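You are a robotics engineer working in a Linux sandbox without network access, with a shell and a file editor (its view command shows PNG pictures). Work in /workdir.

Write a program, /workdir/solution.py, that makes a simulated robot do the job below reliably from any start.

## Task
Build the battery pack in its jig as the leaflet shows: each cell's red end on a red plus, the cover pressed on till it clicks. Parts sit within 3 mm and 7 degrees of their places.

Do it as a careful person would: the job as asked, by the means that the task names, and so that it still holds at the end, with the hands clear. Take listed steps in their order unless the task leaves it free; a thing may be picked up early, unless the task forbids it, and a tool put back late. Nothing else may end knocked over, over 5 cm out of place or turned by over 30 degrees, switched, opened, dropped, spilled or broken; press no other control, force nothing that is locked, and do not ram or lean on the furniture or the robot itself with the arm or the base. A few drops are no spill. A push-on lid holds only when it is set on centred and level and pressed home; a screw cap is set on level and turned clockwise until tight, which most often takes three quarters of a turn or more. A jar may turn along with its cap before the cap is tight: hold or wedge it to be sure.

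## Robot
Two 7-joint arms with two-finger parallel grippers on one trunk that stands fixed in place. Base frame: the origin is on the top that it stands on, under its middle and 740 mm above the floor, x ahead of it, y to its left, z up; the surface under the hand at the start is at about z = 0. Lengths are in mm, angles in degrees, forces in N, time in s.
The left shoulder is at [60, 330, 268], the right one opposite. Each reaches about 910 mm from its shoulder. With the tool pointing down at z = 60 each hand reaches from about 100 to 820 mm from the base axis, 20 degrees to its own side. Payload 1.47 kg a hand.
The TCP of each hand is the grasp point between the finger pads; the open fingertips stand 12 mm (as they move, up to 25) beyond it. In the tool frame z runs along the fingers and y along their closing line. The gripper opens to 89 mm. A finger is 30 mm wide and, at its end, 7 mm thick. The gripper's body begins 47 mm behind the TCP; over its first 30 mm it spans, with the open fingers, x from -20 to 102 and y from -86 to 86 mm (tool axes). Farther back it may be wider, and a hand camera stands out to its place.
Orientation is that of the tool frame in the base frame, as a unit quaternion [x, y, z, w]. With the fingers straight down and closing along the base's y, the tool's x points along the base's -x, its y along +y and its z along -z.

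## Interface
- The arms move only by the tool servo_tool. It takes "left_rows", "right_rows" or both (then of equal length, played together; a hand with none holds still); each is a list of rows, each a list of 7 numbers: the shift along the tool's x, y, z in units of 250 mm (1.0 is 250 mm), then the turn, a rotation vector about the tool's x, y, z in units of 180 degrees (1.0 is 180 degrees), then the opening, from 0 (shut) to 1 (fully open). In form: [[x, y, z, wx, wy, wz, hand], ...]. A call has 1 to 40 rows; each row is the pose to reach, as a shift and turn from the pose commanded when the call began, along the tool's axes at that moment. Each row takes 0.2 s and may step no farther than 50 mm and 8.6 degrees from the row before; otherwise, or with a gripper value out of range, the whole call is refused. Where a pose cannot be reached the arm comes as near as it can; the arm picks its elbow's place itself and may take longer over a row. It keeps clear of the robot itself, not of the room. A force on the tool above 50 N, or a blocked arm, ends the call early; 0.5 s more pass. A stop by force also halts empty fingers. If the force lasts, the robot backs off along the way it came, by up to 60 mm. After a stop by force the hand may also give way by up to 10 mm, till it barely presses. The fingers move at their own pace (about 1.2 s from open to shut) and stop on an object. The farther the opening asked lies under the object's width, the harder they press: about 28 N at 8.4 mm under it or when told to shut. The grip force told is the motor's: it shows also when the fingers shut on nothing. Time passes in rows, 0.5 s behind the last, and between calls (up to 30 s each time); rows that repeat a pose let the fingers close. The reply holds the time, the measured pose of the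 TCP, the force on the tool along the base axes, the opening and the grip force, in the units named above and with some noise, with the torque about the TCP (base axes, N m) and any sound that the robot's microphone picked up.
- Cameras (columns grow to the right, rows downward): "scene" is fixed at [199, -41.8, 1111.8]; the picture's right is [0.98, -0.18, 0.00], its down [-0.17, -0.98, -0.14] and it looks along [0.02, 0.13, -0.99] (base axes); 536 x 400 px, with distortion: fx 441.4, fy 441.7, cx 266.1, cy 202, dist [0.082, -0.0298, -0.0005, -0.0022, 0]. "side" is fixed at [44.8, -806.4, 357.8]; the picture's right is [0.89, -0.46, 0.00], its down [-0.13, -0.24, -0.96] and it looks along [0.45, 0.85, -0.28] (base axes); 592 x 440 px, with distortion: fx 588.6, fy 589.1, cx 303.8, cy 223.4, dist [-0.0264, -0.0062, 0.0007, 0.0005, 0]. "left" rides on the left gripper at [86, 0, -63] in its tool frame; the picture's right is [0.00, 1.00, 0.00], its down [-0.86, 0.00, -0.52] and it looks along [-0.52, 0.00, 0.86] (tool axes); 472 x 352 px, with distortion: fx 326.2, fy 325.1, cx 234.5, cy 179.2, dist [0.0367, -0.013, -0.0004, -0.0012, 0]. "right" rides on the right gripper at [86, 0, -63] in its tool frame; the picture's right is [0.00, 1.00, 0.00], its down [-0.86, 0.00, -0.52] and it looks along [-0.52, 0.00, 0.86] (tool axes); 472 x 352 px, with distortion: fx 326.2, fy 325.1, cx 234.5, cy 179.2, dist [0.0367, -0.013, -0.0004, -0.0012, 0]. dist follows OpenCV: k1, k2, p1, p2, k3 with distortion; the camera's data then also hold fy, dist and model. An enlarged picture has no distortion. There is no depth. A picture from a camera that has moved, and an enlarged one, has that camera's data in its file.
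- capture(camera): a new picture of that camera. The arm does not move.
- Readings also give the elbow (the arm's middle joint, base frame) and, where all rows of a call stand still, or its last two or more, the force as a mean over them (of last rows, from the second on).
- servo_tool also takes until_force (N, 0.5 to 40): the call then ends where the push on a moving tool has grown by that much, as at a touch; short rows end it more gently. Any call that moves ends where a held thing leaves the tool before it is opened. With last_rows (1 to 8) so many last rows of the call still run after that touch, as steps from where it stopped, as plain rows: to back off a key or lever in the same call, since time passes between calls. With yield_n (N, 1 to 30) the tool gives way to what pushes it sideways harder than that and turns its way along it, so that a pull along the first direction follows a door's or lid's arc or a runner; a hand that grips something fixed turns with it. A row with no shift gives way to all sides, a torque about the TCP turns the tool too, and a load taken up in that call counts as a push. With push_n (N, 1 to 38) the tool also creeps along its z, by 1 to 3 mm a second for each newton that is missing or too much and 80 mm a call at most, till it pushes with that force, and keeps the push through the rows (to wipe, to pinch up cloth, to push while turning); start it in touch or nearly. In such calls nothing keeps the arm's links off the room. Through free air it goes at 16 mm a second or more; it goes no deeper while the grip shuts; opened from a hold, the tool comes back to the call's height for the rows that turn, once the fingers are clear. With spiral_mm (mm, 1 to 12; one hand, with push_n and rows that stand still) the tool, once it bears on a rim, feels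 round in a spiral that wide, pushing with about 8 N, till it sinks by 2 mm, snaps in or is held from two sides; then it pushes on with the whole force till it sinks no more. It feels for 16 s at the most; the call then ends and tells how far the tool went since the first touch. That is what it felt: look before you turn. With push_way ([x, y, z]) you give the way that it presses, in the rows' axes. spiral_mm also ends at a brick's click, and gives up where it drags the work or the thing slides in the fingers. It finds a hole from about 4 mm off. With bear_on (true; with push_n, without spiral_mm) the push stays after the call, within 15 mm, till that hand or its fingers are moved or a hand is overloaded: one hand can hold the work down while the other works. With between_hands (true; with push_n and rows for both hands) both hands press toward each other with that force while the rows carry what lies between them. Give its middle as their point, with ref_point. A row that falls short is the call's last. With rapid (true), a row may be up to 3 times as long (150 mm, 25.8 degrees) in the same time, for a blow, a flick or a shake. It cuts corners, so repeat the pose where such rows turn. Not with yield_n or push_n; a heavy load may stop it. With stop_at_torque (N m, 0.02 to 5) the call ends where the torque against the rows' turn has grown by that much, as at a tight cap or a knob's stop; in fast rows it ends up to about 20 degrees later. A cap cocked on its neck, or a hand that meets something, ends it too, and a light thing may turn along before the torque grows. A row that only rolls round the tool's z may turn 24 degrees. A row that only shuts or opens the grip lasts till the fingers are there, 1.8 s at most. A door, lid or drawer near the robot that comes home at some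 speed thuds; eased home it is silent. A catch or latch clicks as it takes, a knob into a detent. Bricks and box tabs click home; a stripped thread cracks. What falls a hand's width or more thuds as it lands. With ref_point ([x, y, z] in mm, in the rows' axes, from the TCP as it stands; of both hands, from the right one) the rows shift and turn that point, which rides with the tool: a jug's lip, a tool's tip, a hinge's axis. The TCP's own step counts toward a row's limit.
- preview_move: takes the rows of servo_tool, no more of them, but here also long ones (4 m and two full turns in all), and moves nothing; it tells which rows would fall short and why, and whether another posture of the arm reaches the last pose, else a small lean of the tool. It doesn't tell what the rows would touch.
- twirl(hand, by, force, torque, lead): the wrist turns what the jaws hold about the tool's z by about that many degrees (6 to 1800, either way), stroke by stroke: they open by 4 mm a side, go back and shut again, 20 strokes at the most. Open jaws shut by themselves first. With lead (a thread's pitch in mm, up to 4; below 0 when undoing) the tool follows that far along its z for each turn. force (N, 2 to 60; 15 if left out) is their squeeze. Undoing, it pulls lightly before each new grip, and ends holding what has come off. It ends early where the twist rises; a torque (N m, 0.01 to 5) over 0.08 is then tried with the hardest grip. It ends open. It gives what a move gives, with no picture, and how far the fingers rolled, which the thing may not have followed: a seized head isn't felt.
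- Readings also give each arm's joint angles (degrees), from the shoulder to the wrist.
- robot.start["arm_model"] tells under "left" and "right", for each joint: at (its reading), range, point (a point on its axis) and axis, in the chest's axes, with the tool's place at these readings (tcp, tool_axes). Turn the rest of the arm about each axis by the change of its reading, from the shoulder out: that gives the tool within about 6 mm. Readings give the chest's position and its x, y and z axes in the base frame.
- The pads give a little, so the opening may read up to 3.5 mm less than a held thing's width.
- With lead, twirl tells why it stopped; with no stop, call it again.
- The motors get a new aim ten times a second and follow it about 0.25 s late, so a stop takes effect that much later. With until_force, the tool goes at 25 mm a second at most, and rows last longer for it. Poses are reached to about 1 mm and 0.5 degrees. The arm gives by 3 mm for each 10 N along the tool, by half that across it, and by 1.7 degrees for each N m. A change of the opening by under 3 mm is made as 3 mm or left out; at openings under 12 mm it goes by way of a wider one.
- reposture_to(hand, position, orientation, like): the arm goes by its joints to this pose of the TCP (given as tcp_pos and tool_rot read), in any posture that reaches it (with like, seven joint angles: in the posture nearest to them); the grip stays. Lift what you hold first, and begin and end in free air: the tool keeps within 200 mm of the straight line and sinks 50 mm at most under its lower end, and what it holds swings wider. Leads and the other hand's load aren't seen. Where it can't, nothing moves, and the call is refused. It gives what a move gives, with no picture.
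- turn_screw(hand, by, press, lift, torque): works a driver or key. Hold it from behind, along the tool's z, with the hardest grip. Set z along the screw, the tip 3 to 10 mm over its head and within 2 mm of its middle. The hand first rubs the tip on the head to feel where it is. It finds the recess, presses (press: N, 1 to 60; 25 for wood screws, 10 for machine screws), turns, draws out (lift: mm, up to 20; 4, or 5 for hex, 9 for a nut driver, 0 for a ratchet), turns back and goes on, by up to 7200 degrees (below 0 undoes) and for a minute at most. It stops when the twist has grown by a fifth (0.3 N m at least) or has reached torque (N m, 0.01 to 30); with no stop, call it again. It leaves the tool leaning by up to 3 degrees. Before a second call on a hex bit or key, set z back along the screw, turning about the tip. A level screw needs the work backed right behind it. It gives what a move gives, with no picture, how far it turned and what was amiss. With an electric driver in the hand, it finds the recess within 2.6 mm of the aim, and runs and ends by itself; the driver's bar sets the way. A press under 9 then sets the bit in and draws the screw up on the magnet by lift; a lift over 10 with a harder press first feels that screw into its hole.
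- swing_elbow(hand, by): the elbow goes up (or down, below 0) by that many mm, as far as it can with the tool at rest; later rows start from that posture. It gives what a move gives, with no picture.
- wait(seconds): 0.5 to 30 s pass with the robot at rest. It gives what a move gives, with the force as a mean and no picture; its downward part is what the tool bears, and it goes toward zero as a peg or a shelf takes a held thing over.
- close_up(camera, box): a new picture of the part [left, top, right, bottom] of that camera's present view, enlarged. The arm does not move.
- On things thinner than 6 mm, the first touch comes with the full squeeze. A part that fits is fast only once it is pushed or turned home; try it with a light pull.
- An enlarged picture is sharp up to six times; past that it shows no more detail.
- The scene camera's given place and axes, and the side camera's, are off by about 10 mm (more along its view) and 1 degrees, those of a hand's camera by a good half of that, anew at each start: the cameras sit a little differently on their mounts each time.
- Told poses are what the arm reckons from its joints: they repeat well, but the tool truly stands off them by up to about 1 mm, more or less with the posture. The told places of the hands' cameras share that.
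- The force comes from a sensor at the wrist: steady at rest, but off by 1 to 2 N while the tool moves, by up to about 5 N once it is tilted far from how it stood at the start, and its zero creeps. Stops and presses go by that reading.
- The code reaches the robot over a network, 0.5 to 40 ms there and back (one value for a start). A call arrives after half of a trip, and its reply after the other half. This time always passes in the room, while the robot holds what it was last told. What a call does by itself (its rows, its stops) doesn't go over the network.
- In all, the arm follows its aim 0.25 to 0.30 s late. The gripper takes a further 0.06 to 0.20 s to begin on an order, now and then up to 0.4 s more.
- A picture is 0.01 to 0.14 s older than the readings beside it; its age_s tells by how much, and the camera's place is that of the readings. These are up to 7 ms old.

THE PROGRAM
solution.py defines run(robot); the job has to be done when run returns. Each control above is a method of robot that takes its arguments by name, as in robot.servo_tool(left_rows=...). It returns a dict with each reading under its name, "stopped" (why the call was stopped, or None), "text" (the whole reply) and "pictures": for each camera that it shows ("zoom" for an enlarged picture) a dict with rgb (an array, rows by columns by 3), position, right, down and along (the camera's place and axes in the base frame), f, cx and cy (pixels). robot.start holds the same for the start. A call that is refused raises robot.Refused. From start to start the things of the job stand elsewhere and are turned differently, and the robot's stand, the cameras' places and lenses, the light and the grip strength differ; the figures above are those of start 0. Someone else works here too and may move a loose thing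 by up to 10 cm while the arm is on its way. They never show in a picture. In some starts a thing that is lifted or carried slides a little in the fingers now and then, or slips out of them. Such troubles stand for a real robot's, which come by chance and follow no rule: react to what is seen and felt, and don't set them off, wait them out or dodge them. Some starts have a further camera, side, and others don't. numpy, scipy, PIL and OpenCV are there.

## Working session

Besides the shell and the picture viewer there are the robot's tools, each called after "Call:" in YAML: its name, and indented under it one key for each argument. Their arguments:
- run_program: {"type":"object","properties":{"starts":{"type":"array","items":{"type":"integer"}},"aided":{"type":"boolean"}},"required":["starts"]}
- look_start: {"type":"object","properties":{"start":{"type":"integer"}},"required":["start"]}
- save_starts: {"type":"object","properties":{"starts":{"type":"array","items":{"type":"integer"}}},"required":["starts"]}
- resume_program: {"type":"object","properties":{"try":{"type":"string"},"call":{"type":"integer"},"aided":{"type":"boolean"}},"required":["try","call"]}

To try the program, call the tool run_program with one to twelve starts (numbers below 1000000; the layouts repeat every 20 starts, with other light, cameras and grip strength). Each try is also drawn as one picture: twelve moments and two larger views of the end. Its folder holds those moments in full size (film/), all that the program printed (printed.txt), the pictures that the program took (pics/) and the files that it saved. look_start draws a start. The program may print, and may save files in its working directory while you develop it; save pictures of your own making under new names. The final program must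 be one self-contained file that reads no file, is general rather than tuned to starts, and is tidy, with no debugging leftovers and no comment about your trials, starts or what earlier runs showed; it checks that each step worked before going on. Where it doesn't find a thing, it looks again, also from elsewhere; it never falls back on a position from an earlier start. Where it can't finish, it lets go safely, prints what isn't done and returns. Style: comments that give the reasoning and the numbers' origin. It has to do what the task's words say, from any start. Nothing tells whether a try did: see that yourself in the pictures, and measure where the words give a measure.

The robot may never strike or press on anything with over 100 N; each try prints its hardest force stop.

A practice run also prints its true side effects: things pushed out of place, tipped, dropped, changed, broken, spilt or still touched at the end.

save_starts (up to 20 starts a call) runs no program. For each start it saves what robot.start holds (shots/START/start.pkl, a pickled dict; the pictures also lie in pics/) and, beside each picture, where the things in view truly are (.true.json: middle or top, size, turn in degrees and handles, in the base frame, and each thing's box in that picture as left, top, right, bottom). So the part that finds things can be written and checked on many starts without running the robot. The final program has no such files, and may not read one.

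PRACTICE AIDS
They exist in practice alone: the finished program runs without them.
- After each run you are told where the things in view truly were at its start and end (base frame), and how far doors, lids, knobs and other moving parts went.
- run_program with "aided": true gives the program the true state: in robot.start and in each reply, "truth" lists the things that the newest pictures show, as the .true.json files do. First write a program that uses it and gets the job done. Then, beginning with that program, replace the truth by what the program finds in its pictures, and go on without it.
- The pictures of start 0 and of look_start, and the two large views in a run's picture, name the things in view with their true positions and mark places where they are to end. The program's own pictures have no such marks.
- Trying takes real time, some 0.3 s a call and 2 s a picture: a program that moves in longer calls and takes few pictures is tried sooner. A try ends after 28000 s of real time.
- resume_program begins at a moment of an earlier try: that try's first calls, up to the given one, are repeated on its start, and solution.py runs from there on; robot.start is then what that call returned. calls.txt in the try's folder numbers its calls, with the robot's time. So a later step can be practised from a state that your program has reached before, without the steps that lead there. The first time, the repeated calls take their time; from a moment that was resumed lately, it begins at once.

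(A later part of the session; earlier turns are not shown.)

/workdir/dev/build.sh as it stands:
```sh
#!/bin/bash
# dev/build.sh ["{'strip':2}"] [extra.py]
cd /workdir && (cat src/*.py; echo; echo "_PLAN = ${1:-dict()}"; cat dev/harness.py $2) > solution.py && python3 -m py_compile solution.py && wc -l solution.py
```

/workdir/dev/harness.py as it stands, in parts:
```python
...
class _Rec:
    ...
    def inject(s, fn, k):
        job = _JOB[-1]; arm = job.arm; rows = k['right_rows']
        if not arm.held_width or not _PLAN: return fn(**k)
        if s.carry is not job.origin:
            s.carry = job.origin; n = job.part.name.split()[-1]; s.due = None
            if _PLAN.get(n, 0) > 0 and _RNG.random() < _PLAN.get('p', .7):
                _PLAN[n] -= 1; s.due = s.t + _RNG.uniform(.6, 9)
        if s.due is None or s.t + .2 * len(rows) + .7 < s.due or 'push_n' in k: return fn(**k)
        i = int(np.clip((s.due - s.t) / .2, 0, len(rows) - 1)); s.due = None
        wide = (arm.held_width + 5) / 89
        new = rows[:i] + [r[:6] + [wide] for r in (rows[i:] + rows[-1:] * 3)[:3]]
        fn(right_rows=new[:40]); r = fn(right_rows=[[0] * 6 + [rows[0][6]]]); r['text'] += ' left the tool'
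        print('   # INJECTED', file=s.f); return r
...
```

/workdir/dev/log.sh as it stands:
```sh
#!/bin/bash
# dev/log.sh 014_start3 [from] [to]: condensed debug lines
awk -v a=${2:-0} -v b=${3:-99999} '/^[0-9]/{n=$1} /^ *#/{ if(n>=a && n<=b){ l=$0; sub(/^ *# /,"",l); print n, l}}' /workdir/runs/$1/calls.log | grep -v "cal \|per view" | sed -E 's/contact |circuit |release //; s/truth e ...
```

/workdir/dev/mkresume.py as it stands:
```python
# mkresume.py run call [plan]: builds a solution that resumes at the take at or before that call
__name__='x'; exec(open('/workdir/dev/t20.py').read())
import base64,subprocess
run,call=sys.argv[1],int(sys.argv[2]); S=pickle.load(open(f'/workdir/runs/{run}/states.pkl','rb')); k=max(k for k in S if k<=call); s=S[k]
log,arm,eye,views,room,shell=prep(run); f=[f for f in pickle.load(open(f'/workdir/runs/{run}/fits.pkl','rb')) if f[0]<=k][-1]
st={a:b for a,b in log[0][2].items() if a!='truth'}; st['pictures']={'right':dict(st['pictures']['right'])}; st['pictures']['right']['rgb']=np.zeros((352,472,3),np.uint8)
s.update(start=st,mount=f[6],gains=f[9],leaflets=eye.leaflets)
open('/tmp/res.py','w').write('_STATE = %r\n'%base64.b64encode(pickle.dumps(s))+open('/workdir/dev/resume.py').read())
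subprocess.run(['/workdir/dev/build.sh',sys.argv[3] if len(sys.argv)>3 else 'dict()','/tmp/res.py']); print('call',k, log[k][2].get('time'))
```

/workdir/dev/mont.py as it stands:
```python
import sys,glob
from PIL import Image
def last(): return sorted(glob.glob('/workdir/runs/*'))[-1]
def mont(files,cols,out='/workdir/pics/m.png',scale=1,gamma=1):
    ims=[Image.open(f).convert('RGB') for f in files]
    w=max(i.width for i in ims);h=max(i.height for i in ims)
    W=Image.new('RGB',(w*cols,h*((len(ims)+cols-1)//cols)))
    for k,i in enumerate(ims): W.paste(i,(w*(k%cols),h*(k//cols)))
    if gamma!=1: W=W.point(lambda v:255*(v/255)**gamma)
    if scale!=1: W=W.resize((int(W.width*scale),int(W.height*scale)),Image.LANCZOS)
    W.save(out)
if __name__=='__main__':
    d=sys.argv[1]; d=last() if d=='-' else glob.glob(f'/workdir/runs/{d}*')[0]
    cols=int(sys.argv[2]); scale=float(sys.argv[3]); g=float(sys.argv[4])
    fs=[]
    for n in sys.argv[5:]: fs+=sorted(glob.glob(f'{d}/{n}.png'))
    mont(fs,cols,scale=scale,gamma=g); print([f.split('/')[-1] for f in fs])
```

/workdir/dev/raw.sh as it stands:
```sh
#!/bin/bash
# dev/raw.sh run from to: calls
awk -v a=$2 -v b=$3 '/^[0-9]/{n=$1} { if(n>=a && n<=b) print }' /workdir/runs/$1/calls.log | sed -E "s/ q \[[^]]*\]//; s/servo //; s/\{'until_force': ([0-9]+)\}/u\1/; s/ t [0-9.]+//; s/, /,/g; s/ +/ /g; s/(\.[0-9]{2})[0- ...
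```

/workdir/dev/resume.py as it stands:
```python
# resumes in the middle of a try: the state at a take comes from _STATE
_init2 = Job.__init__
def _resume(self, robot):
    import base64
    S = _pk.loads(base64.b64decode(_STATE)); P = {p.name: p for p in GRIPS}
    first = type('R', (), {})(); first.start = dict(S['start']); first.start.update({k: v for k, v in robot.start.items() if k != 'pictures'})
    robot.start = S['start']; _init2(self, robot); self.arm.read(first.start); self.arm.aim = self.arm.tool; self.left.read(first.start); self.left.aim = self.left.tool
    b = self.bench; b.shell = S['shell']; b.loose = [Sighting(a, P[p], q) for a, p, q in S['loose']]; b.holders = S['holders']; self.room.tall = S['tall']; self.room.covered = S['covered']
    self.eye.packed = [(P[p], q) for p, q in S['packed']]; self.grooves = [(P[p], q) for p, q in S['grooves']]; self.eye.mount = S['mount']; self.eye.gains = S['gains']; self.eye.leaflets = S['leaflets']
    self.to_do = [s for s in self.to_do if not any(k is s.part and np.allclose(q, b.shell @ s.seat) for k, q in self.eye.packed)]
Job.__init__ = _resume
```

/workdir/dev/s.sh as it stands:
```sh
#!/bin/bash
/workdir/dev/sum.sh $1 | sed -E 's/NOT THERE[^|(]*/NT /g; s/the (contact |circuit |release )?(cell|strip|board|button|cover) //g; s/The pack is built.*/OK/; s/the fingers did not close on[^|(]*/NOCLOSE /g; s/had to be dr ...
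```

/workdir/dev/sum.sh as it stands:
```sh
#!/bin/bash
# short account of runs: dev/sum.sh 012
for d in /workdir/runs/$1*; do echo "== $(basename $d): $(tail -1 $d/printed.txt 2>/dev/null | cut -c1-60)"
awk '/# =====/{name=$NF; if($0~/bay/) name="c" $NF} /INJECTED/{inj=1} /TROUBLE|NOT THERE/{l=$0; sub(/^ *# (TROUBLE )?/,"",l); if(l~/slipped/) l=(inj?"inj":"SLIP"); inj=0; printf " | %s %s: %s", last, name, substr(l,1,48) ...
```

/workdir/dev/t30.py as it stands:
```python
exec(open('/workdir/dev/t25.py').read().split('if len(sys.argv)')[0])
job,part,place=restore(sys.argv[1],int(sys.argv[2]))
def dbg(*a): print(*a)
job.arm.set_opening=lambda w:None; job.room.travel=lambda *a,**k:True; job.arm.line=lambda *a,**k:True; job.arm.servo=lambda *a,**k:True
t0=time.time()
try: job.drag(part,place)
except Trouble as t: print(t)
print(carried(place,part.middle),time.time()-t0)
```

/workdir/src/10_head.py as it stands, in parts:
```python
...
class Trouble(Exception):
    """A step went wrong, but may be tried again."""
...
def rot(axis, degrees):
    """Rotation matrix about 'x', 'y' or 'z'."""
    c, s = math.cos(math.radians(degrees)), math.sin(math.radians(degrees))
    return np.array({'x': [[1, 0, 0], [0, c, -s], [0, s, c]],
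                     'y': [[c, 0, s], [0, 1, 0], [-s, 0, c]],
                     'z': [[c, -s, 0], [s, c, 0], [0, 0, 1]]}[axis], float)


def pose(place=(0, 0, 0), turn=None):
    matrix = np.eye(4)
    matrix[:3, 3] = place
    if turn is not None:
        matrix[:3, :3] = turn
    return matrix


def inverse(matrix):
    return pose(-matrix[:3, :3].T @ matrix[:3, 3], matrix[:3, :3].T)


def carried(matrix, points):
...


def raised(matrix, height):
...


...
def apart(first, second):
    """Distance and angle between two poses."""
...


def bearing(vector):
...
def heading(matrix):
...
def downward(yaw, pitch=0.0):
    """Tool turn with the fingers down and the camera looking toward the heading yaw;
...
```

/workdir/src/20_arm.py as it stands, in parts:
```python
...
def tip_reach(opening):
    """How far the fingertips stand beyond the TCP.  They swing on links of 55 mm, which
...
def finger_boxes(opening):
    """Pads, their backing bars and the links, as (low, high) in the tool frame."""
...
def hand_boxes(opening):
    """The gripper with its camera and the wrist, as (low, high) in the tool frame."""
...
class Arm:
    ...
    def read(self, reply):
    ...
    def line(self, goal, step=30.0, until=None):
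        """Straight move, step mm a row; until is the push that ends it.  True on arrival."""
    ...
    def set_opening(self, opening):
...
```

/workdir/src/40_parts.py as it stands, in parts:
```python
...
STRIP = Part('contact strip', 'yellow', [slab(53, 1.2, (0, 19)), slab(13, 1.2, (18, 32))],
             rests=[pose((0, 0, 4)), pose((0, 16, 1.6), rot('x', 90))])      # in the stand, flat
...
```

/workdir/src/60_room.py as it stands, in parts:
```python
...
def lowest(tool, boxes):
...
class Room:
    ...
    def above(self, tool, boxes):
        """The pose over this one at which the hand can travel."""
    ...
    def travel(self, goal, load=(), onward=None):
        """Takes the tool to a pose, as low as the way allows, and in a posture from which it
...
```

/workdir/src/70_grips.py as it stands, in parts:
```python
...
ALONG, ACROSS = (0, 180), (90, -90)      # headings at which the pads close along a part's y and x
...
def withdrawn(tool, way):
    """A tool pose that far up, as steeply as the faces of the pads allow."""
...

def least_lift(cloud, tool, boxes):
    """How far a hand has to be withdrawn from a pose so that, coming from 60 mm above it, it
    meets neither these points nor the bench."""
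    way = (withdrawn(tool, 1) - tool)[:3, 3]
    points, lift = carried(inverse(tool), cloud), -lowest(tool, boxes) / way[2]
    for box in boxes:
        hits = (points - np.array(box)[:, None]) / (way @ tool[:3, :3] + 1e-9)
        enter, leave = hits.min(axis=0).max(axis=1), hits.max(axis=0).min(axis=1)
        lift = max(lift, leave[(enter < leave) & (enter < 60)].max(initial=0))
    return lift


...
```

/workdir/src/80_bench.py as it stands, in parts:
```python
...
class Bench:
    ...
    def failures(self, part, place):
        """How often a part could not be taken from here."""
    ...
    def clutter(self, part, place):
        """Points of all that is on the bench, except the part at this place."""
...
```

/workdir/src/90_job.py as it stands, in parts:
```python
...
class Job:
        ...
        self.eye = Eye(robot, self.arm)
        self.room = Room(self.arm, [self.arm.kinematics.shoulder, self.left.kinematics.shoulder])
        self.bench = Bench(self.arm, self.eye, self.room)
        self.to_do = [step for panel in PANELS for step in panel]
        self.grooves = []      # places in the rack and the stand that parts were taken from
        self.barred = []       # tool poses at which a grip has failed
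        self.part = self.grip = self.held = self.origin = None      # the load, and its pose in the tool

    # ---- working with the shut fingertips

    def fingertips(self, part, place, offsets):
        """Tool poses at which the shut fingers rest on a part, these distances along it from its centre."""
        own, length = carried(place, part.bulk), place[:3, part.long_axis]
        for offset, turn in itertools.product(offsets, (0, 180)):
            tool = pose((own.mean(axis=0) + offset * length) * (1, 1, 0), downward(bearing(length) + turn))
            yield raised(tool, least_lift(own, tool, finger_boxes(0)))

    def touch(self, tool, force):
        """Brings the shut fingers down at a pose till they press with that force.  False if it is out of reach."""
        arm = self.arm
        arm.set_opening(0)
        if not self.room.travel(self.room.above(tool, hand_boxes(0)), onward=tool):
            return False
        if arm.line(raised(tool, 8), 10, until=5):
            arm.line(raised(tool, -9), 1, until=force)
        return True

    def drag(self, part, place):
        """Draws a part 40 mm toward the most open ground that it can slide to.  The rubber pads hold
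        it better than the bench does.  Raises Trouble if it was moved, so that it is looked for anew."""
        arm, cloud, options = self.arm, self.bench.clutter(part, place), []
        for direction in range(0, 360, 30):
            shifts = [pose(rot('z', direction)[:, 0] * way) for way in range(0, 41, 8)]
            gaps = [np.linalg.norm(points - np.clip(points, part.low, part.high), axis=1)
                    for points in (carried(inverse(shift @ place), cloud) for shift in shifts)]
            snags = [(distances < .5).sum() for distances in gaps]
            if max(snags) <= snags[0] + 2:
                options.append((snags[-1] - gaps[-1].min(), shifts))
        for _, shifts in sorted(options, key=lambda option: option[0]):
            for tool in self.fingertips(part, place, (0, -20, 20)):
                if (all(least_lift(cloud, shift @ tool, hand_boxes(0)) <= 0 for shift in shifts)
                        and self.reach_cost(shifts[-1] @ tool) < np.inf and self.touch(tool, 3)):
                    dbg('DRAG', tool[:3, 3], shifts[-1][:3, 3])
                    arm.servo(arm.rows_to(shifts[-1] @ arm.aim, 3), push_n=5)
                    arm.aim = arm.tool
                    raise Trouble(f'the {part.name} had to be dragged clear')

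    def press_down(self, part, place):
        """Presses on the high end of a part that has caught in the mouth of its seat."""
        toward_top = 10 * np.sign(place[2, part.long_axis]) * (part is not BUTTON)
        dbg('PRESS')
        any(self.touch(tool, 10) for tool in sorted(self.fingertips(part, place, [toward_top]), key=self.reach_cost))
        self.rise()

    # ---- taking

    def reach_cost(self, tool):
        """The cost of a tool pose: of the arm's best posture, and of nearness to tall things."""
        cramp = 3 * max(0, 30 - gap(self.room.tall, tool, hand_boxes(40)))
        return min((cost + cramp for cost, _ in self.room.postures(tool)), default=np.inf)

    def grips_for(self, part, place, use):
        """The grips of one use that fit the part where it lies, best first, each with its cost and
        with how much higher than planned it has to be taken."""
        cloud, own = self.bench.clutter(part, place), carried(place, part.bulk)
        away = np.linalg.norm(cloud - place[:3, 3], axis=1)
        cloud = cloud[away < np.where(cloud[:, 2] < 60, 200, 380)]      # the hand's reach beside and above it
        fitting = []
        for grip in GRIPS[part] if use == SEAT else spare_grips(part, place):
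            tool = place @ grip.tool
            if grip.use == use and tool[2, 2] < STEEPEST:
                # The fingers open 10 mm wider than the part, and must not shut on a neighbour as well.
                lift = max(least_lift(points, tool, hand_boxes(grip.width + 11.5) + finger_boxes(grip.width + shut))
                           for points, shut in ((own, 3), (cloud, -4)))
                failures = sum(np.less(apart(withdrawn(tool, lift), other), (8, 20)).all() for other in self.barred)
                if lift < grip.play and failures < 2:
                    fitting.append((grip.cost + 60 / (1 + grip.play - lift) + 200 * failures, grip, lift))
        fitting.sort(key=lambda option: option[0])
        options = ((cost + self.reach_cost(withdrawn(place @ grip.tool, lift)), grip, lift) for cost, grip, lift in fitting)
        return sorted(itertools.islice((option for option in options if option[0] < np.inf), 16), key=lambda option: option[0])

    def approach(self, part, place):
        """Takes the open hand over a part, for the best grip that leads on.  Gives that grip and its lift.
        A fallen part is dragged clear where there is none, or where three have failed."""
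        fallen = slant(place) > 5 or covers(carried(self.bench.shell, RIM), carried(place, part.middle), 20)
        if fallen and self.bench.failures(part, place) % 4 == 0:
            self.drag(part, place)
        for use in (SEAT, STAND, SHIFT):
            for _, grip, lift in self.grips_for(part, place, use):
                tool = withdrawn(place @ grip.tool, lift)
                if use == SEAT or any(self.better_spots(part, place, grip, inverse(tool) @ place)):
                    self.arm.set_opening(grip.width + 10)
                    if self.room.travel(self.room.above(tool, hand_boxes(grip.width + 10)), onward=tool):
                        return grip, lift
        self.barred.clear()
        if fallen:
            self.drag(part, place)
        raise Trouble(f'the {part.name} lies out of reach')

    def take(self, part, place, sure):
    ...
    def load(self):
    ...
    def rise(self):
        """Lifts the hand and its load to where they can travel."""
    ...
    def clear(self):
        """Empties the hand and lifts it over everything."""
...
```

```bash
cd /workdir && dev/log.sh 018_start6 | grep "DRAG"; python3 - <<'EOF'
import pickle
log=pickle.load(open('/workdir/runs/018_start6/log.pkl','rb')); last=None
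for i,(n,k,r) in enumerate(log[:330]):
    if isinstance(r,dict) and r.get('truth'):
        for t in r['truth']:
            if 'strip' in t['name'] and t['centre'][2]<15:
                s=(t['centre'],t['yaw'],t['tilt'])
                if s!=last: print(i,s,t['size'])
                last=s
    if 'push_n' in k: print('  ',i,r['right_tcp_pos'],r['right_force'])
EOF
```

```text
13 DRAG [372.72 -34.21 32.17] [40. 0. 0.]
48 DRAG [372.56 -33.99 33.1] [40. 0. 0.]
80 DRAG [372.7 -34.27 32.57] [40. 0. 0.]
115 DRAG [372.79 -34.12 32.49] [40. 0. 0.]
150 DRAG [373.11 -34.24 32.01] [40. 0. 0.]
185 DRAG [373.3 -34.12 32.67] [40. 0. 0.]
217 DRAG [373.38 -34.16 31.95] [40. 0. 0.]
252 DRAG [373.7 -34.4 32.28] [40. 0. 0.]
287 DRAG [374.02 -34.34 32.16] [40. 0. 0.]
0 ([369.0, -35.0, 5.0], -86.0, 74) [106.0, 3.0, 32.0]
   14 [412.6, -33.6, 24.2] [-3.8, -0.4, 6.2]
49 ([369.0, -35.0, 5.0], -85.0, 74) [106.0, 3.0, 32.0]
   49 [412.2, -33.6, 24.1] [-3.8, -0.7, 6.4]
   81 [412.6, -33.7, 24.1] [-3.4, 0.3, 5.5]
116 ([370.0, -35.0, 5.0], -85.0, 74) [106.0, 3.0, 32.0]
   116 [412.1, -33.3, 24.2] [-3.2, -0.7, 6.4]
150 ([369.0, -35.0, 5.0], -85.0, 75) [106.0, 3.0, 32.0]
151 ([370.0, -35.0, 5.0], -85.0, 75) [106.0, 3.0, 32.0]
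   151 [412.4, -33.2, 24.3] [-3.0, 0.6, 5.5]
   186 [413.3, -33.8, 24.3] [-2.0, -0.1, 4.0]
   218 [412.3, -33.4, 24.1] [-3.3, 0.2, 5.9]
   253 [413.4, -33.6, 24.4] [-2.3, 0.0, 4.1]
288 ([371.0, -35.0, 5.0], -85.0, 75) [106.0, 3.0, 32.0]
   288 [413.3, -33.4, 24.2] [-2.6, 0.7, 5.7]
327 ([371.0, -34.0, 5.0], -85.0, 76) [106.0, 3.0, 32.0]
328 ([371.0, -35.0, 5.0], -85.0, 76) [106.0, 3.0, 32.0]
```

```bash
cd /workdir && python3 - <<'EOF'
s=open('src/90_job.py').read(); a=s.index('    # ---- working with the shut'); b=s.index('    # ---- taking')
s=s[:a]+'''    # ---- working with the shut fingertips

    def touch(self, tool, force, depth):
        """Brings the shut fingers down at a pose, and up to depth beyond, till they press with that
        force.  False if the pose is out of reach."""
        arm = self.arm
        arm.set_opening(0)
        if not self.room.travel(self.room.above(tool, hand_boxes(0)), onward=tool):
            return False
        if arm.line(raised(tool, 8), 10, until=5):
            arm.line(raised(tool, -depth), 1, until=force)
        return True

    def press_down(self, part, place):
        """Presses on the high end of a part that has caught in the mouth of its seat."""
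        length = place[:3, part.long_axis]
        spot = (carried(place, part.middle) + 10 * np.sign(length[2]) * length) * (1, 1, 0)
        tools = [pose(spot, downward(heading(self.bench.shell @ pose(turn=rot('z', yaw))))) for yaw in (ALONG if part is STRIP else ACROSS)]
        dbg('PRESS')
        for tool in sorted(tools, key=self.reach_cost):
            if self.touch(raised(tool, least_lift(carried(place, part.bulk), tool, finger_boxes(0))), 10, 9):
                break
        self.rise()

    def shoves(self, part, place):
        """Ways to push a part 32 mm by an edge, each with its cost, its first tool pose and its shift.
        The best end on open ground and go through the part's middle."""
        cloud, own = self.bench.clutter(part, place), carried(place, part.bulk)
        for turn in range(0, 360, 30):
            frame = pose(own.mean(axis=0) * (1, 1, 0), rot('z', bearing(place[:3, part.long_axis]) + turn))
            shifts = [pose(frame[:3, 0] * way) for way in range(0, 33, 8)]
            gaps = [np.linalg.norm(points - np.clip(points, part.low, part.high), axis=1)
                    for points in (carried(inverse(shift @ place), cloud) for shift in shifts)]
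            snags = [(distances < .5).sum() for distances in gaps]
            if max(snags) > snags[0] + 2:
                continue
            along, across, _ = carried(inverse(frame), own).T
            for aside, back, yaw in itertools.product(range(-60, 61, 15), (9, 15), ACROSS):
                rear = along[abs(across - aside) < 17].min(initial=0)
                tool = frame @ pose((rear - back, aside, tip_reach(0)), downward(yaw))
                lift = max(least_lift(cloud, shift @ tool, hand_boxes(0)) for shift in shifts)
                tool = raised(tool, lift + 2 * (lift > .1))      # on the bench, or clear over what is in the way
                if least_lift(own, tool, finger_boxes(0)) < .1 and least_lift(own, shifts[2] @ tool, finger_boxes(0)) > 1:
                    yield (snags[-1] - gaps[-1].min() + abs(aside) / 5 + 50 * self.failures(tool), tool, shifts[-1])

    def shove(self, part, place):
        """Pushes a fallen part toward open ground.  Raises Trouble if it did, so that it is looked for anew."""
        for _, tool, shift in sorted(self.shoves(part, place), key=lambda option: option[0]):
            if self.reach_cost(shift @ tool) < np.inf and self.touch(tool, 3, 1.5):
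                dbg('DRAG', tool[:3, 3], shift[:3, 3])
                self.barred.append(tool)
                self.arm.line(shift @ self.arm.aim, 3, until=8)
                self.arm.line(pose(-shift[:3, 3] / 8) @ self.arm.aim)
                raise Trouble(f'the {part.name} had to be pushed clear')

'''+s[b:]
s=s.replace('self.drag(part, place)','self.shove(part, place)').replace('A fallen part is dragged clear','A fallen part is pushed clear')
s=s.replace('''        self.barred.clear()
        if fallen:
            self.shove(part, place)
''','''        if fallen:
            self.shove(part, place)
        self.barred.clear()
''')
s=s.replace('''                failures = sum(np.less(apart(withdrawn(tool, lift), other), (8, 20)).all() for other in self.barred)
''','''                failures = self.failures(withdrawn(tool, lift))
''')
s=s.replace('''    def grips_for(self''','''    def failures(self, tool):
        """How often the hand has worked in vain at about this pose."""
        return sum(np.less(apart(tool, other), (8, 20)).all() for other in self.barred)

    def grips_for(self''')
s=s.replace("downward(heading(self.bench.shell @ pose(turn=rot('z', yaw))))","downward(heading(self.bench.shell) + yaw)")
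open('src/90_job.py','w').write(s)
EOF
sed -i 's/job.drag/job.shove/' dev/t30.py; python3 dev/t30.py 016_start6 592;  python3 dev/t30.py 016_start8 523; python3 dev/mkresume.py 016_start6 592
```

```text
DRAG [362.8   37.02  24.46] [ 28.94 -13.65   0.  ]
the contact strip had to be pushed clear
[369.06 -34.25   5.77] 26.29873251914978
DRAG [375.04  83.59  24.46] [-29.85  11.54   0.  ]
the contact strip had to be pushed clear
[328.4   98.12   1.6 ] 56.09995412826538
1760 solution.py
call 592 None
```

Call:
resume_program:
  try: "016_start6"
  call: 595
  aided: true

```text
start 6: the program ran to its end; ended at 1343 s after 248 calls; force stops 0; side effects: none; picture: runs/019_start6/film.png
truly, at the start (base frame, mm): battery cell middle [292.0, 216.0, 15.0], turned -81.0 degrees; battery cell middle [298.0, 184.0, 15.0], turned -81.0 degrees; battery cell middle [303.0, 151.0, 15.0], turned -81.0 degrees; battery cell middle [308.0, 118.0, 15.0], turned -81.0 degrees; battery cell middle [313.0, 86.0, 15.0], turned -81.0 degrees; contact strip middle [392.0, 130.0, 20.0], turned -81.0 degrees; contact strip middle [432.0, 136.0, 20.0], turned -81.0 degrees; circuit board middle [486.0, -454.0, 7.0], turned 5.0 degrees; release button middle [206.0, -27.0, 23.0], turned -23.0 degrees; battery cover middle [324.0, -285.0, 21.0], turned 114.0 degrees; battery leaflet middle [618.0, -7.0, 133.0], turned -85.0 degrees; battery lower shell middle [308.0, -76.0, 22.0], turned -81.0 degrees
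truly, at the end (base frame, mm): battery cell middle [306.0, -62.0, 19.0], turned 99.0 degrees; battery cell middle [316.0, -128.0, 19.0], turned 100.0 degrees; battery cell middle [310.0, -84.0, 19.0], turned -81.0 degrees; battery cell middle [303.0, -41.0, 19.0], turned -81.0 degrees; battery cell middle [314.0, -106.0, 19.0], turned 99.0 degrees; contact strip middle [274.0, -90.0, 26.0], turned 99.0 degrees; contact strip middle [346.0, -79.0, 26.0], turned 99.0 degrees; circuit board middle [310.0, -84.0, 37.0], turned -81.0 degrees; release button middle [299.0, -16.0, 33.0], turned -81.0 degrees; battery cover middle [308.0, -76.0, 39.0], turned -81.0 degrees; battery lower shell middle [308.0, -76.0, 22.0], turned -81.0 degrees; battery leaflet middle [618.0, -7.0, 133.0], turned -85.0 degrees
The pack is built and its cover has clicked.
```

```bash
cd /workdir && dev/s.sh 019; r=$(ls runs | tail -1); n=$(dev/log.sh $r | grep DRAG | head -1 | cut -d' ' -f1); dev/raw.sh $r $((n-1)) $((n+2)); W=130 dev/log.sh $r $n $((n+90)) | head -12
```

```text
== 019_start6: OK
 (13 DRAG) | 15 strip: had to be pushed clear (47 g1 w26 15)
  extra:
12 u5 [363.2,36.5,31.7] f [0.0,0.1,0.3] w 0.0 20.5 
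13 u3 [363.3,36.9,24.2] f [0.1,-0.3,0.6] w 0.0 21.2 stopped in row 10 (right hand): the force on the tool changed by as much as wa
 # DRAG [362.97 36.67 24.46] [ 28.93 -13.67 0. ]
14 u8 [391.9,22.7,24.4] f [0.1,0.2,-0.2] w 0.0 20.8 
15 [388.0,24.9,24.1] f [-0.2,-0.3,0.0] w 0.0 20.2 
 # TROUBLE the contact strip had to be pushed clear
 # ===== the far contact strip
13 DRAG [362.97 36.67 24.46] [28.93 -13.67 0.]
15 TROUBLE the strip had to be pushed clear
15 ===== the far strip
37 loose [board 0.70 [486, -455, 6] 5 0] [strip 0.65 [372, -43, 2] -87 90] [cover 0.61 [324, -284, 21] 114 0] [button 0.71 [206, -
44 locate strip 0.71 E [0.2 0.7 0.6] yaw 0.3 tilt 75
47 grip 1 26 32.5 3.07 15.00
50 near strip 0.49 [0.27 0.17 -0.51 0. 0.02 0.01] E [0.8 0.5 0.6] yaw 0.4 tilt 75
57 hand strip 0.2 [-0.37 -0.02 -0.01 0.08 0. 0.85] E [1.2 0.5 0.7] yaw -0.5 tilt 76
59 ASIDE
59 spots [(-103, [392.0, 129.0, 4.0], 99, 0), (-99, [432.0, 135.0, 4.0], 99, 0)]
68 hand strip 0.97 [1.4 0.03 0.11 0.12 -4.13 -0.12] E [-0.2 -0. -0.2] yaw 0.7 tilt 4
71 lowered (0, 0) [-0.13 0.02 0.22] 0 [0.1 -0.6 0.8]
```

```bash
cd /workdir && python3 - <<'EOF'
def sub(p,a,b):
    s=open(p).read(); assert s.count(a)==1,(p,a,s.count(a)); open(p,'w').write(s.replace(a,b))
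sub('src/70_grips.py','''    points, lift = carried(inverse(tool), cloud), -lowest(tool, boxes) / way[2]
    for box in boxes:
        hits = (points - np.array(box)[:, None]) / (way @ tool[:3, :3] + 1e-9)
''','''    points, lift = carried(inverse(tool), cloud), -lowest(tool, boxes) / way[2]
    for low, high in boxes:
        level = points[(points[:, 1] > low[1]) & (points[:, 1] < high[1])]      # the way is square to the tool's y
        hits = (level - np.array([[low], [high]])) / (way @ tool[:3, :3] + 1e-9)
''')
sub('src/90_job.py','''        cloud, own = self.bench.clutter(part, place), carried(place, part.bulk)
        away = np.linalg.norm(cloud - place[:3, 3], axis=1)
        cloud = cloud[away < np.where(cloud[:, 2] < 60, 200, 380)]      # the hand's reach beside and above it
''','''        cloud, own = around(self.bench.clutter(part, place), place), carried(place, part.bulk)
''')
sub('src/90_job.py','''        cloud, own = self.bench.clutter(part, place), carried(place, part.bulk)
        for turn''','''        cloud, own = around(self.bench.clutter(part, place), place), carried(place, part.bulk)
        for turn''')
sub('src/90_job.py','''            for aside, back, yaw in itertools.product(range(-60, 61, 15), (9, 15), ACROSS):
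                rear = along[abs(across - aside) < 17].min(initial=0)
''','''            for aside, back, yaw in itertools.product(np.linspace(across.min(), across.max(), 7), (9, 15), ACROSS):
                rear = along[abs(across - aside) < 17].min()
''')
sub('src/70_grips.py','''def least_lift(''','''def around(cloud, place):
    """The points that a hand working at this place might meet, beside it or above."""
    return cloud[np.linalg.norm(cloud - place[:3, 3], axis=1) < np.where(cloud[:, 2] < 60, 200, 380)]


def least_lift(''')
EOF
python3 dev/t30.py 016_start6 592;  python3 dev/t30.py 016_start8 523; rm -rf runs/013* runs/018*; dev/build.sh "dict(cell=4,strip=4,board=2,button=3,cover=2,p=.55,seed=3)"; sed -i 's/_RNG.uniform(.6, 9)/_RNG.uniform(.6, 11)/' dev/harness.py;  dev/build.sh "dict(cell=4,strip=4,board=2,button=3,cover=2,p=.55,seed=3)"
```

```text
DRAG [389.63 -94.77  24.46] [-2.65 31.89  0.  ]
the contact strip had to be pushed clear
[369.06 -34.25   5.77] 2.5222625732421875
DRAG [380.65  83.95  24.46] [-29.85  11.54   0.  ]
the contact strip had to be pushed clear
[328.4   98.12   1.6 ] 3.0669071674346924
1752 solution.py
1752 solution.py
```

Call:
run_program:
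  starts: [21,22,24,27,30,39]
  aided: true

```text
start 21: the program ran to its end; ended at 1625 s after 857 calls; force stops 0; side effects: none; picture: runs/020_start21/film.png
truly, at the start (base frame, mm): battery cell middle [242.0, 216.0, 15.0], turned -81.0 degrees; battery cell middle [248.0, 184.0, 15.0], turned -81.0 degrees; battery cell middle [253.0, 151.0, 15.0], turned -81.0 degrees; battery cell middle [258.0, 118.0, 15.0], turned -81.0 degrees; battery cell middle [264.0, 86.0, 15.0], turned -81.0 degrees; contact strip middle [342.0, 130.0, 20.0], turned -81.0 degrees; contact strip middle [382.0, 136.0, 20.0], turned -81.0 degrees; circuit board middle [498.0, -396.0, 7.0], turned -78.0 degrees; release button middle [375.0, -18.0, 23.0], turned -162.0 degrees; battery cover middle [206.0, -315.0, 21.0], turned 105.0 degrees; battery leaflet middle [542.0, -24.0, 133.0], turned -91.0 degrees; battery lower shell middle [258.0, -76.0, 22.0], turned -81.0 degrees
truly, at the end (base frame, mm): battery cell middle [263.0, -107.0, 19.0], turned 99.0 degrees; battery cell middle [267.0, -129.0, 19.0], turned -81.0 degrees; battery cell middle [256.0, -63.0, 19.0], turned 99.0 degrees; battery cell middle [260.0, -85.0, 19.0], turned -81.0 degrees; battery cell middle [252.0, -41.0, 19.0], turned -81.0 degrees; contact strip middle [339.0, 92.0, 14.0], turned -81.0 degrees; contact strip middle [295.0, -79.0, 26.0], turned -81.0 degrees; circuit board middle [498.0, -396.0, 7.0], turned -78.0 degrees; release button middle [375.0, -18.0, 23.0], turned -162.0 degrees; battery cover middle [206.0, -315.0, 21.0], turned 105.0 degrees; battery leaflet middle [542.0, -24.0, 133.0], turned -91.0 degrees; battery lower shell middle [258.0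, -76.0, 22.0], turned -81.0 degrees
Not done: the near contact strip, the circuit board, the release button, the cov

start 22: the program ran to its end; ended at 1569 s after 940 calls; force stops 0; side effects: none; picture: runs/020_start22/film.png
truly, at the start (base frame, mm): battery cell middle [242.0, 216.0, 15.0], turned -81.0 degrees; battery cell middle [248.0, 184.0, 15.0], turned -81.0 degrees; battery cell middle [253.0, 151.0, 15.0], turned -81.0 degrees; battery cell middle [258.0, 118.0, 15.0], turned -81.0 degrees; battery cell middle [263.0, 86.0, 15.0], turned -81.0 degrees; contact strip middle [342.0, 130.0, 20.0], turned -81.0 degrees; contact strip middle [382.0, 136.0, 20.0], turned -81.0 degrees; circuit board middle [485.0, -396.0, 7.0], turned 168.0 degrees; release button middle [404.0, -3.0, 23.0], turned -89.0 degrees; battery cover middle [260.0, -338.0, 21.0], turned -169.0 degrees; battery leaflet middle [568.0, 0.0, 133.0], turned -84.0 degrees; battery lower shell middle [258.0, -76.0, 22.0], turned -81.0 degrees
truly, at the end (base frame, mm): battery cell middle [263.0, -107.0, 19.0], turned 99.0 degrees; battery cell middle [256.0, -63.0, 19.0], turned 99.0 degrees; battery cell middle [267.0, -128.0, 19.0], turned -81.0 degrees; battery cell middle [260.0, -84.0, 19.0], turned -81.0 degrees; battery cell middle [253.0, -41.0, 19.0], turned -81.0 degrees; contact strip middle [224.0, -90.0, 26.0], turned -81.0 degrees; contact strip middle [296.0, -79.0, 26.0], turned -81.0 degrees; circuit board middle [260.0, -84.0, 37.0], turned -81.0 degrees; release button middle [249.0, -16.0, 33.0], turned -81.0 degrees; battery cover middle [258.0, -75.0, 39.0], turned -81.0 degrees; battery lower shell middle [258.0, -75.0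, 22.0], turned -81.0 degrees; battery leaflet middle [568.0, 0.0, 133.0], turned -84.0 degrees
The pack is built and its cover has clicked.

start 24: the program ran to its end; ended at 1157 s after 736 calls; force stops 0; side effects: none; picture: runs/020_start24/film.png
truly, at the start (base frame, mm): battery cell middle [292.0, 216.0, 15.0], turned -81.0 degrees; battery cell middle [298.0, 184.0, 15.0], turned -81.0 degrees; battery cell middle [303.0, 151.0, 15.0], turned -81.0 degrees; battery cell middle [308.0, 118.0, 15.0], turned -81.0 degrees; battery cell middle [313.0, 86.0, 15.0], turned -81.0 degrees; contact strip middle [392.0, 130.0, 20.0], turned -81.0 degrees; contact strip middle [432.0, 136.0, 20.0], turned -81.0 degrees; circuit board middle [409.0, -392.0, 7.0], turned -93.0 degrees; release button middle [406.0, -11.0, 23.0], turned -78.0 degrees; battery cover middle [239.0, -409.0, 21.0], turned 118.0 degrees; battery leaflet middle [598.0, 9.0, 133.0], turned -85.0 degrees; battery lower shell middle [308.0, -76.0, 22.0], turned -81.0 degrees
truly, at the end (base frame, mm): battery cell middle [307.0, -63.0, 19.0], turned 99.0 degrees; battery cell middle [313.0, -107.0, 19.0], turned 99.0 degrees; battery cell middle [317.0, -129.0, 19.0], turned -81.0 degrees; battery cell middle [310.0, -84.0, 19.0], turned -81.0 degrees; battery cell middle [303.0, -40.0, 19.0], turned -81.0 degrees; contact strip middle [274.0, -90.0, 26.0], turned -81.0 degrees; contact strip middle [346.0, -79.0, 26.0], turned -81.0 degrees; circuit board middle [310.0, -85.0, 37.0], turned -81.0 degrees; release button middle [299.0, -16.0, 33.0], turned -82.0 degrees; battery cover middle [309.0, -76.0, 39.0], turned -81.0 degrees; battery lower shell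 middle [309.0, -76.0, 22.0], turned -81.0 degrees; battery leaflet middle [598.0, 9.0, 133.0], turned -85.0 degrees
The pack is built and its cover has clicked.

start 27: the program ran to its end; ended at 1303 s after 882 calls; force stops 0; side effects: none; picture: runs/020_start27/film.png
truly, at the start (base frame, mm): battery cell middle [292.0, 216.0, 15.0], turned -81.0 degrees; battery cell middle [298.0, 184.0, 15.0], turned -81.0 degrees; battery cell middle [303.0, 151.0, 15.0], turned -81.0 degrees; battery cell middle [308.0, 118.0, 15.0], turned -81.0 degrees; battery cell middle [313.0, 86.0, 15.0], turned -81.0 degrees; contact strip middle [392.0, 130.0, 20.0], turned -81.0 degrees; contact strip middle [432.0, 136.0, 20.0], turned -81.0 degrees; circuit board middle [435.0, -467.0, 7.0], turned -14.0 degrees; release button middle [437.0, -88.0, 23.0], turned -33.0 degrees; battery cover middle [348.0, -306.0, 21.0], turned 114.0 degrees; battery lower shell middle [308.0, -76.0, 22.0], turned -81.0 degrees; battery leaflet middle [610.0, -64.0, 133.0], turned -80.0 degrees
truly, at the end (base frame, mm): battery cell middle [313.0, -106.0, 19.0], turned 99.0 degrees; battery cell middle [306.0, -63.0, 19.0], turned 99.0 degrees; battery cell middle [317.0, -129.0, 19.0], turned -81.0 degrees; battery cell middle [310.0, -84.0, 19.0], turned -81.0 degrees; battery cell middle [303.0, -41.0, 19.0], turned -81.0 degrees; contact strip middle [344.0, -79.0, 26.0], turned -81.0 degrees; contact strip middle [274.0, -91.0, 26.0], turned -81.0 degrees; circuit board middle [311.0, -85.0, 37.0], turned -81.0 degrees; release button middle [299.0, -16.0, 33.0], turned -81.0 degrees; battery cover middle [309.0, -76.0, 39.0], turned -81.0 degrees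; battery lower shell middle [309.0, -76.0, 22.0], turned -81.0 degrees; battery leaflet middle [610.0, -64.0, 133.0], turned -80.0 degrees
The pack is built and its cover has clicked.

start 30: the program ran to its end; ended at 1152 s after 733 calls; force stops 0; side effects: none; picture: runs/020_start30/film.png
truly, at the start (base frame, mm): battery cell middle [292.0, 216.0, 15.0], turned -81.0 degrees; battery cell middle [298.0, 184.0, 15.0], turned -81.0 degrees; battery cell middle [303.0, 151.0, 15.0], turned -81.0 degrees; battery cell middle [308.0, 118.0, 15.0], turned -81.0 degrees; battery cell middle [313.0, 86.0, 15.0], turned -81.0 degrees; contact strip middle [392.0, 130.0, 20.0], turned -81.0 degrees; contact strip middle [432.0, 136.0, 20.0], turned -81.0 degrees; circuit board middle [507.0, -351.0, 7.0], turned 7.0 degrees; release button middle [429.0, -37.0, 23.0], turned -173.0 degrees; battery cover middle [252.0, -357.0, 21.0], turned 178.0 degrees; battery lower shell middle [308.0, -76.0, 22.0], turned -81.0 degrees; battery leaflet middle [605.0, 43.0, 133.0], turned -82.0 degrees
truly, at the end (base frame, mm): battery cell middle [306.0, -62.0, 19.0], turned -81.0 degrees; battery cell middle [316.0, -129.0, 19.0], turned -81.0 degrees; battery cell middle [313.0, -106.0, 19.0], turned 99.0 degrees; battery cell middle [303.0, -40.0, 19.0], turned -81.0 degrees; battery cell middle [310.0, -84.0, 19.0], turned -81.0 degrees; contact strip middle [345.0, -78.0, 26.0], turned -81.0 degrees; contact strip middle [273.0, -90.0, 26.0], turned -81.0 degrees; circuit board middle [310.0, -84.0, 37.0], turned -81.0 degrees; release button middle [299.0, -15.0, 33.0], turned -81.0 degrees; battery cover middle [308.0, -75.0,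 39.0], turned -81.0 degrees; battery lower shell middle [308.0, -75.0, 22.0], turned -81.0 degrees; battery leaflet middle [605.0, 43.0, 133.0], turned -82.0 degrees
The pack is built and its cover has clicked.

start 39: the program ran to its end; ended at 1891 s after 1163 calls; force stops 0; side effects: none; picture: runs/020_start39/film.png
truly, at the start (base frame, mm): battery cell middle [243.0, 366.0, 15.0], turned -81.0 degrees; battery cell middle [248.0, 334.0, 15.0], turned -81.0 degrees; battery cell middle [253.0, 301.0, 15.0], turned -81.0 degrees; battery cell middle [258.0, 268.0, 15.0], turned -81.0 degrees; battery cell middle [263.0, 236.0, 15.0], turned -81.0 degrees; contact strip middle [342.0, 280.0, 20.0], turned -81.0 degrees; contact strip middle [382.0, 286.0, 20.0], turned -81.0 degrees; circuit board middle [373.0, -290.0, 7.0], turned 55.0 degrees; release button middle [370.0, -38.0, 23.0], turned -156.0 degrees; battery cover middle [139.0, -157.0, 21.0], turned 17.0 degrees; battery leaflet middle [576.0, 95.0, 133.0], turned -78.0 degrees; battery lower shell middle [258.0, 74.0, 22.0], turned -81.0 degrees
truly, at the end (base frame, mm): battery cell middle [264.0, 44.0, 19.0], turned 98.0 degrees; battery cell middle [256.0, 88.0, 19.0], turned -81.0 degrees; battery cell middle [267.0, 22.0, 19.0], turned 99.0 degrees; battery cell middle [260.0, 66.0, 19.0], turned -81.0 degrees; battery cell middle [253.0, 110.0, 19.0], turned -81.0 degrees; contact strip middle [294.0, 71.0, 26.0], turned -81.0 degrees; contact strip middle [226.0, 60.0, 26.0], turned -81.0 degrees; circuit board middle [260.0, 65.0, 37.0], turned -81.0 degrees; release button middle [249.0, 134.0, 33.0], turned -81.0 degrees; battery cover middle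 [259.0, 75.0, 39.0], turned -81.0 degrees; battery lower shell middle [259.0, 75.0, 22.0], turned -81.0 degrees; battery leaflet middle [576.0, 95.0, 133.0], turned -78.0 degrees
The pack is built and its cover has clicked.
```

```bash
cd /workdir && W=900 dev/s.sh 020
```

```text
== 020_start21: Not done: the near contact strip, the circuit board, the rel
 | 71 c1: inj (100 PRESS) | 125 c1: NOCLOSE | 158 c3: NT | 222 c5: inj | 307 c2: inj | 394 c4: inj | 478 strip: inj | 526 strip: inj | 559 strip: NT | 559 strip: no loose contact strip was seen | 588 strip: NT | 588 strip: no loose contact strip was seen | 617 strip: NT | 617 strip: no loose contact strip was seen | 646 strip: NT | 646 strip: no loose contact strip was seen | 672 strip: NT | 672 strip: no loose contact strip was seen | 701 strip: NT | 701 strip: no loose contact strip was seen | 730 strip: NT | 730 strip: no loose contact strip was seen | 759 strip: NT | 759 strip: no loose contact strip was seen | 785 strip: NT | 792 strip: NT | 792 strip: no loose contact strip was seen | 821 strip: NT | 821 strip: no loose contact strip was seen | 850 strip: NT | 850 strip: no loose contact strip was seen
  extra:
== 020_start22: OK
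 | 110 c3: inj | 151 c3: NOCLOSE (180 g1 w65 16) | 192 c3: inj | 244 c3: inj | 296 c5: inj (325 PRESS) | 350 c5: NOCLOSE | 383 c2: NT | 450 c4: SLIP | 536 strip: SLIP | 584 strip: inj | 617 strip: NT (627 g1 w26 0) (660 PRESS) | 695 board: inj | 852 cover: inj
  extra: c1 1 c2 1 button 1
== 020_start24: OK
 | 107 c3: inj | 159 c3: inj | 192 c5: NT | 218 c5: inj | 270 c2: inj | 399 strip: inj (431 g2 w19 2) (468 g1 w26 30) | 509 strip: no loose contact strip was seen | 596 board: inj | 651 button: inj
  extra:
== 020_start27: OK
 | 286 strip: inj | 322 strip: NT | 347 strip: SLIP | 373 strip: NT (385 g1 w26 15) | 529 button: inj | 574 button: inj (603 g2 w46 0) | 617 button: inj (649 g1 w26 45) | 667 button: SLIP (699 g1 w26 30) | 796 cover: inj
  extra: strip 12 c1 1 button 1
== 020_start30: OK
 | 64 c1: inj | 149 c3: inj | 194 c3: inj | 230 c5: NT | 253 c5: inj | 431 strip: inj | 467 strip: NT | 532 board: inj | 659 cover: inj
  extra:
== 020_start39: OK
 | 149 c5: inj | 238 c2: inj | 283 c2: inj | 368 c4: inj (397 PRESS) | 410 strip: no loose contact strip was seen | 455 strip: inj (484 g1 w26 0) | 510 strip: no place was found to put down (542 g1 w26 0) | 568 strip: no place was found to put down (600 g1 w26 0) | 619 strip: inj (651 g2 w19 15) | 667 strip: inj (698 g1 w26 60) | 714 strip: inj (746 g1 w26 48) | 849 board: inj | 894 board: inj | 1023 cover: inj | 1086 cover: inj
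  extra: c5 1
```

```bash
cd /workdir && W=250 dev/log.sh 020_start21 526 590 | grep -v "====="; python3 dev/mont.py 020_start21 2 1 .8 'fit0559*' 'fit0588*'; python3 - <<'EOF'
import pickle
log=pickle.load(open('/workdir/runs/020_start21/log.pkl','rb'))
print([ (t['centre'],t['yaw'],t['tilt']) for i in (548,545,559) if log[i][2].get('truth') for t in log[i][2]['truth'] if 'strip' in t['name']])
EOF
```

```text
526 TROUBLE it slipped out of the fingers
545 loose [board 0.72 [499, -398, 6] -78 0] [strip 0.69 [295, -80, 27] 99 0] [cover 0.57 [207, -316, 21] 102 0] [strip 0.56 [344, 98, 2] 99 90] [button 0.89 [374, -19, 23] 19 0] [button 0.44 [384, -9, 6] 120 90]
552 locate strip 0.71 E [0.4 -0.8 -0.5] yaw -179.5 tilt 0
559 locate strip -0.03 E [7.9 -0.5 -21.7] yaw -179.8 tilt 31
559 NOT THERE the strip is not where it was expected
559 TROUBLE no loose strip was seen
581 loose [board 0.65 [497, -396, 6] -78 0] [cover 0.57 [204, -314, 21] 105 0] [strip 0.55 [344, 99, 2] 99 90] [button 0.84 [375, -18, 23] 17 0] [button 0.57 [221, -112, 13] -172 90] [button 0.53 [524, -1074, 6] 136 90] [button 0.34 [525, -1046, 13] 
588 locate strip -0.03 E [8. -0.3 -21.5] yaw -179.8 tilt 31
588 NOT THERE the strip is not where it was expected
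588 TROUBLE no loose strip was seen
['fit0559_065_locate.png', 'fit0559_066_locate.png', 'fit0588_067_locate.png', 'fit0588_068_locate.png']
[([339.0, 92.0, 14.0], -81.0, 31), ([295.0, -79.0, 26.0], -81.0, 0), ([339.0, 92.0, 14.0], -81.0, 31), ([295.0, -79.0, 26.0], -81.0, 0), ([339.0, 92.0, 14.0], -81.0, 31), ([295.0, -79.0, 26.0], -81.0, 0)]
```

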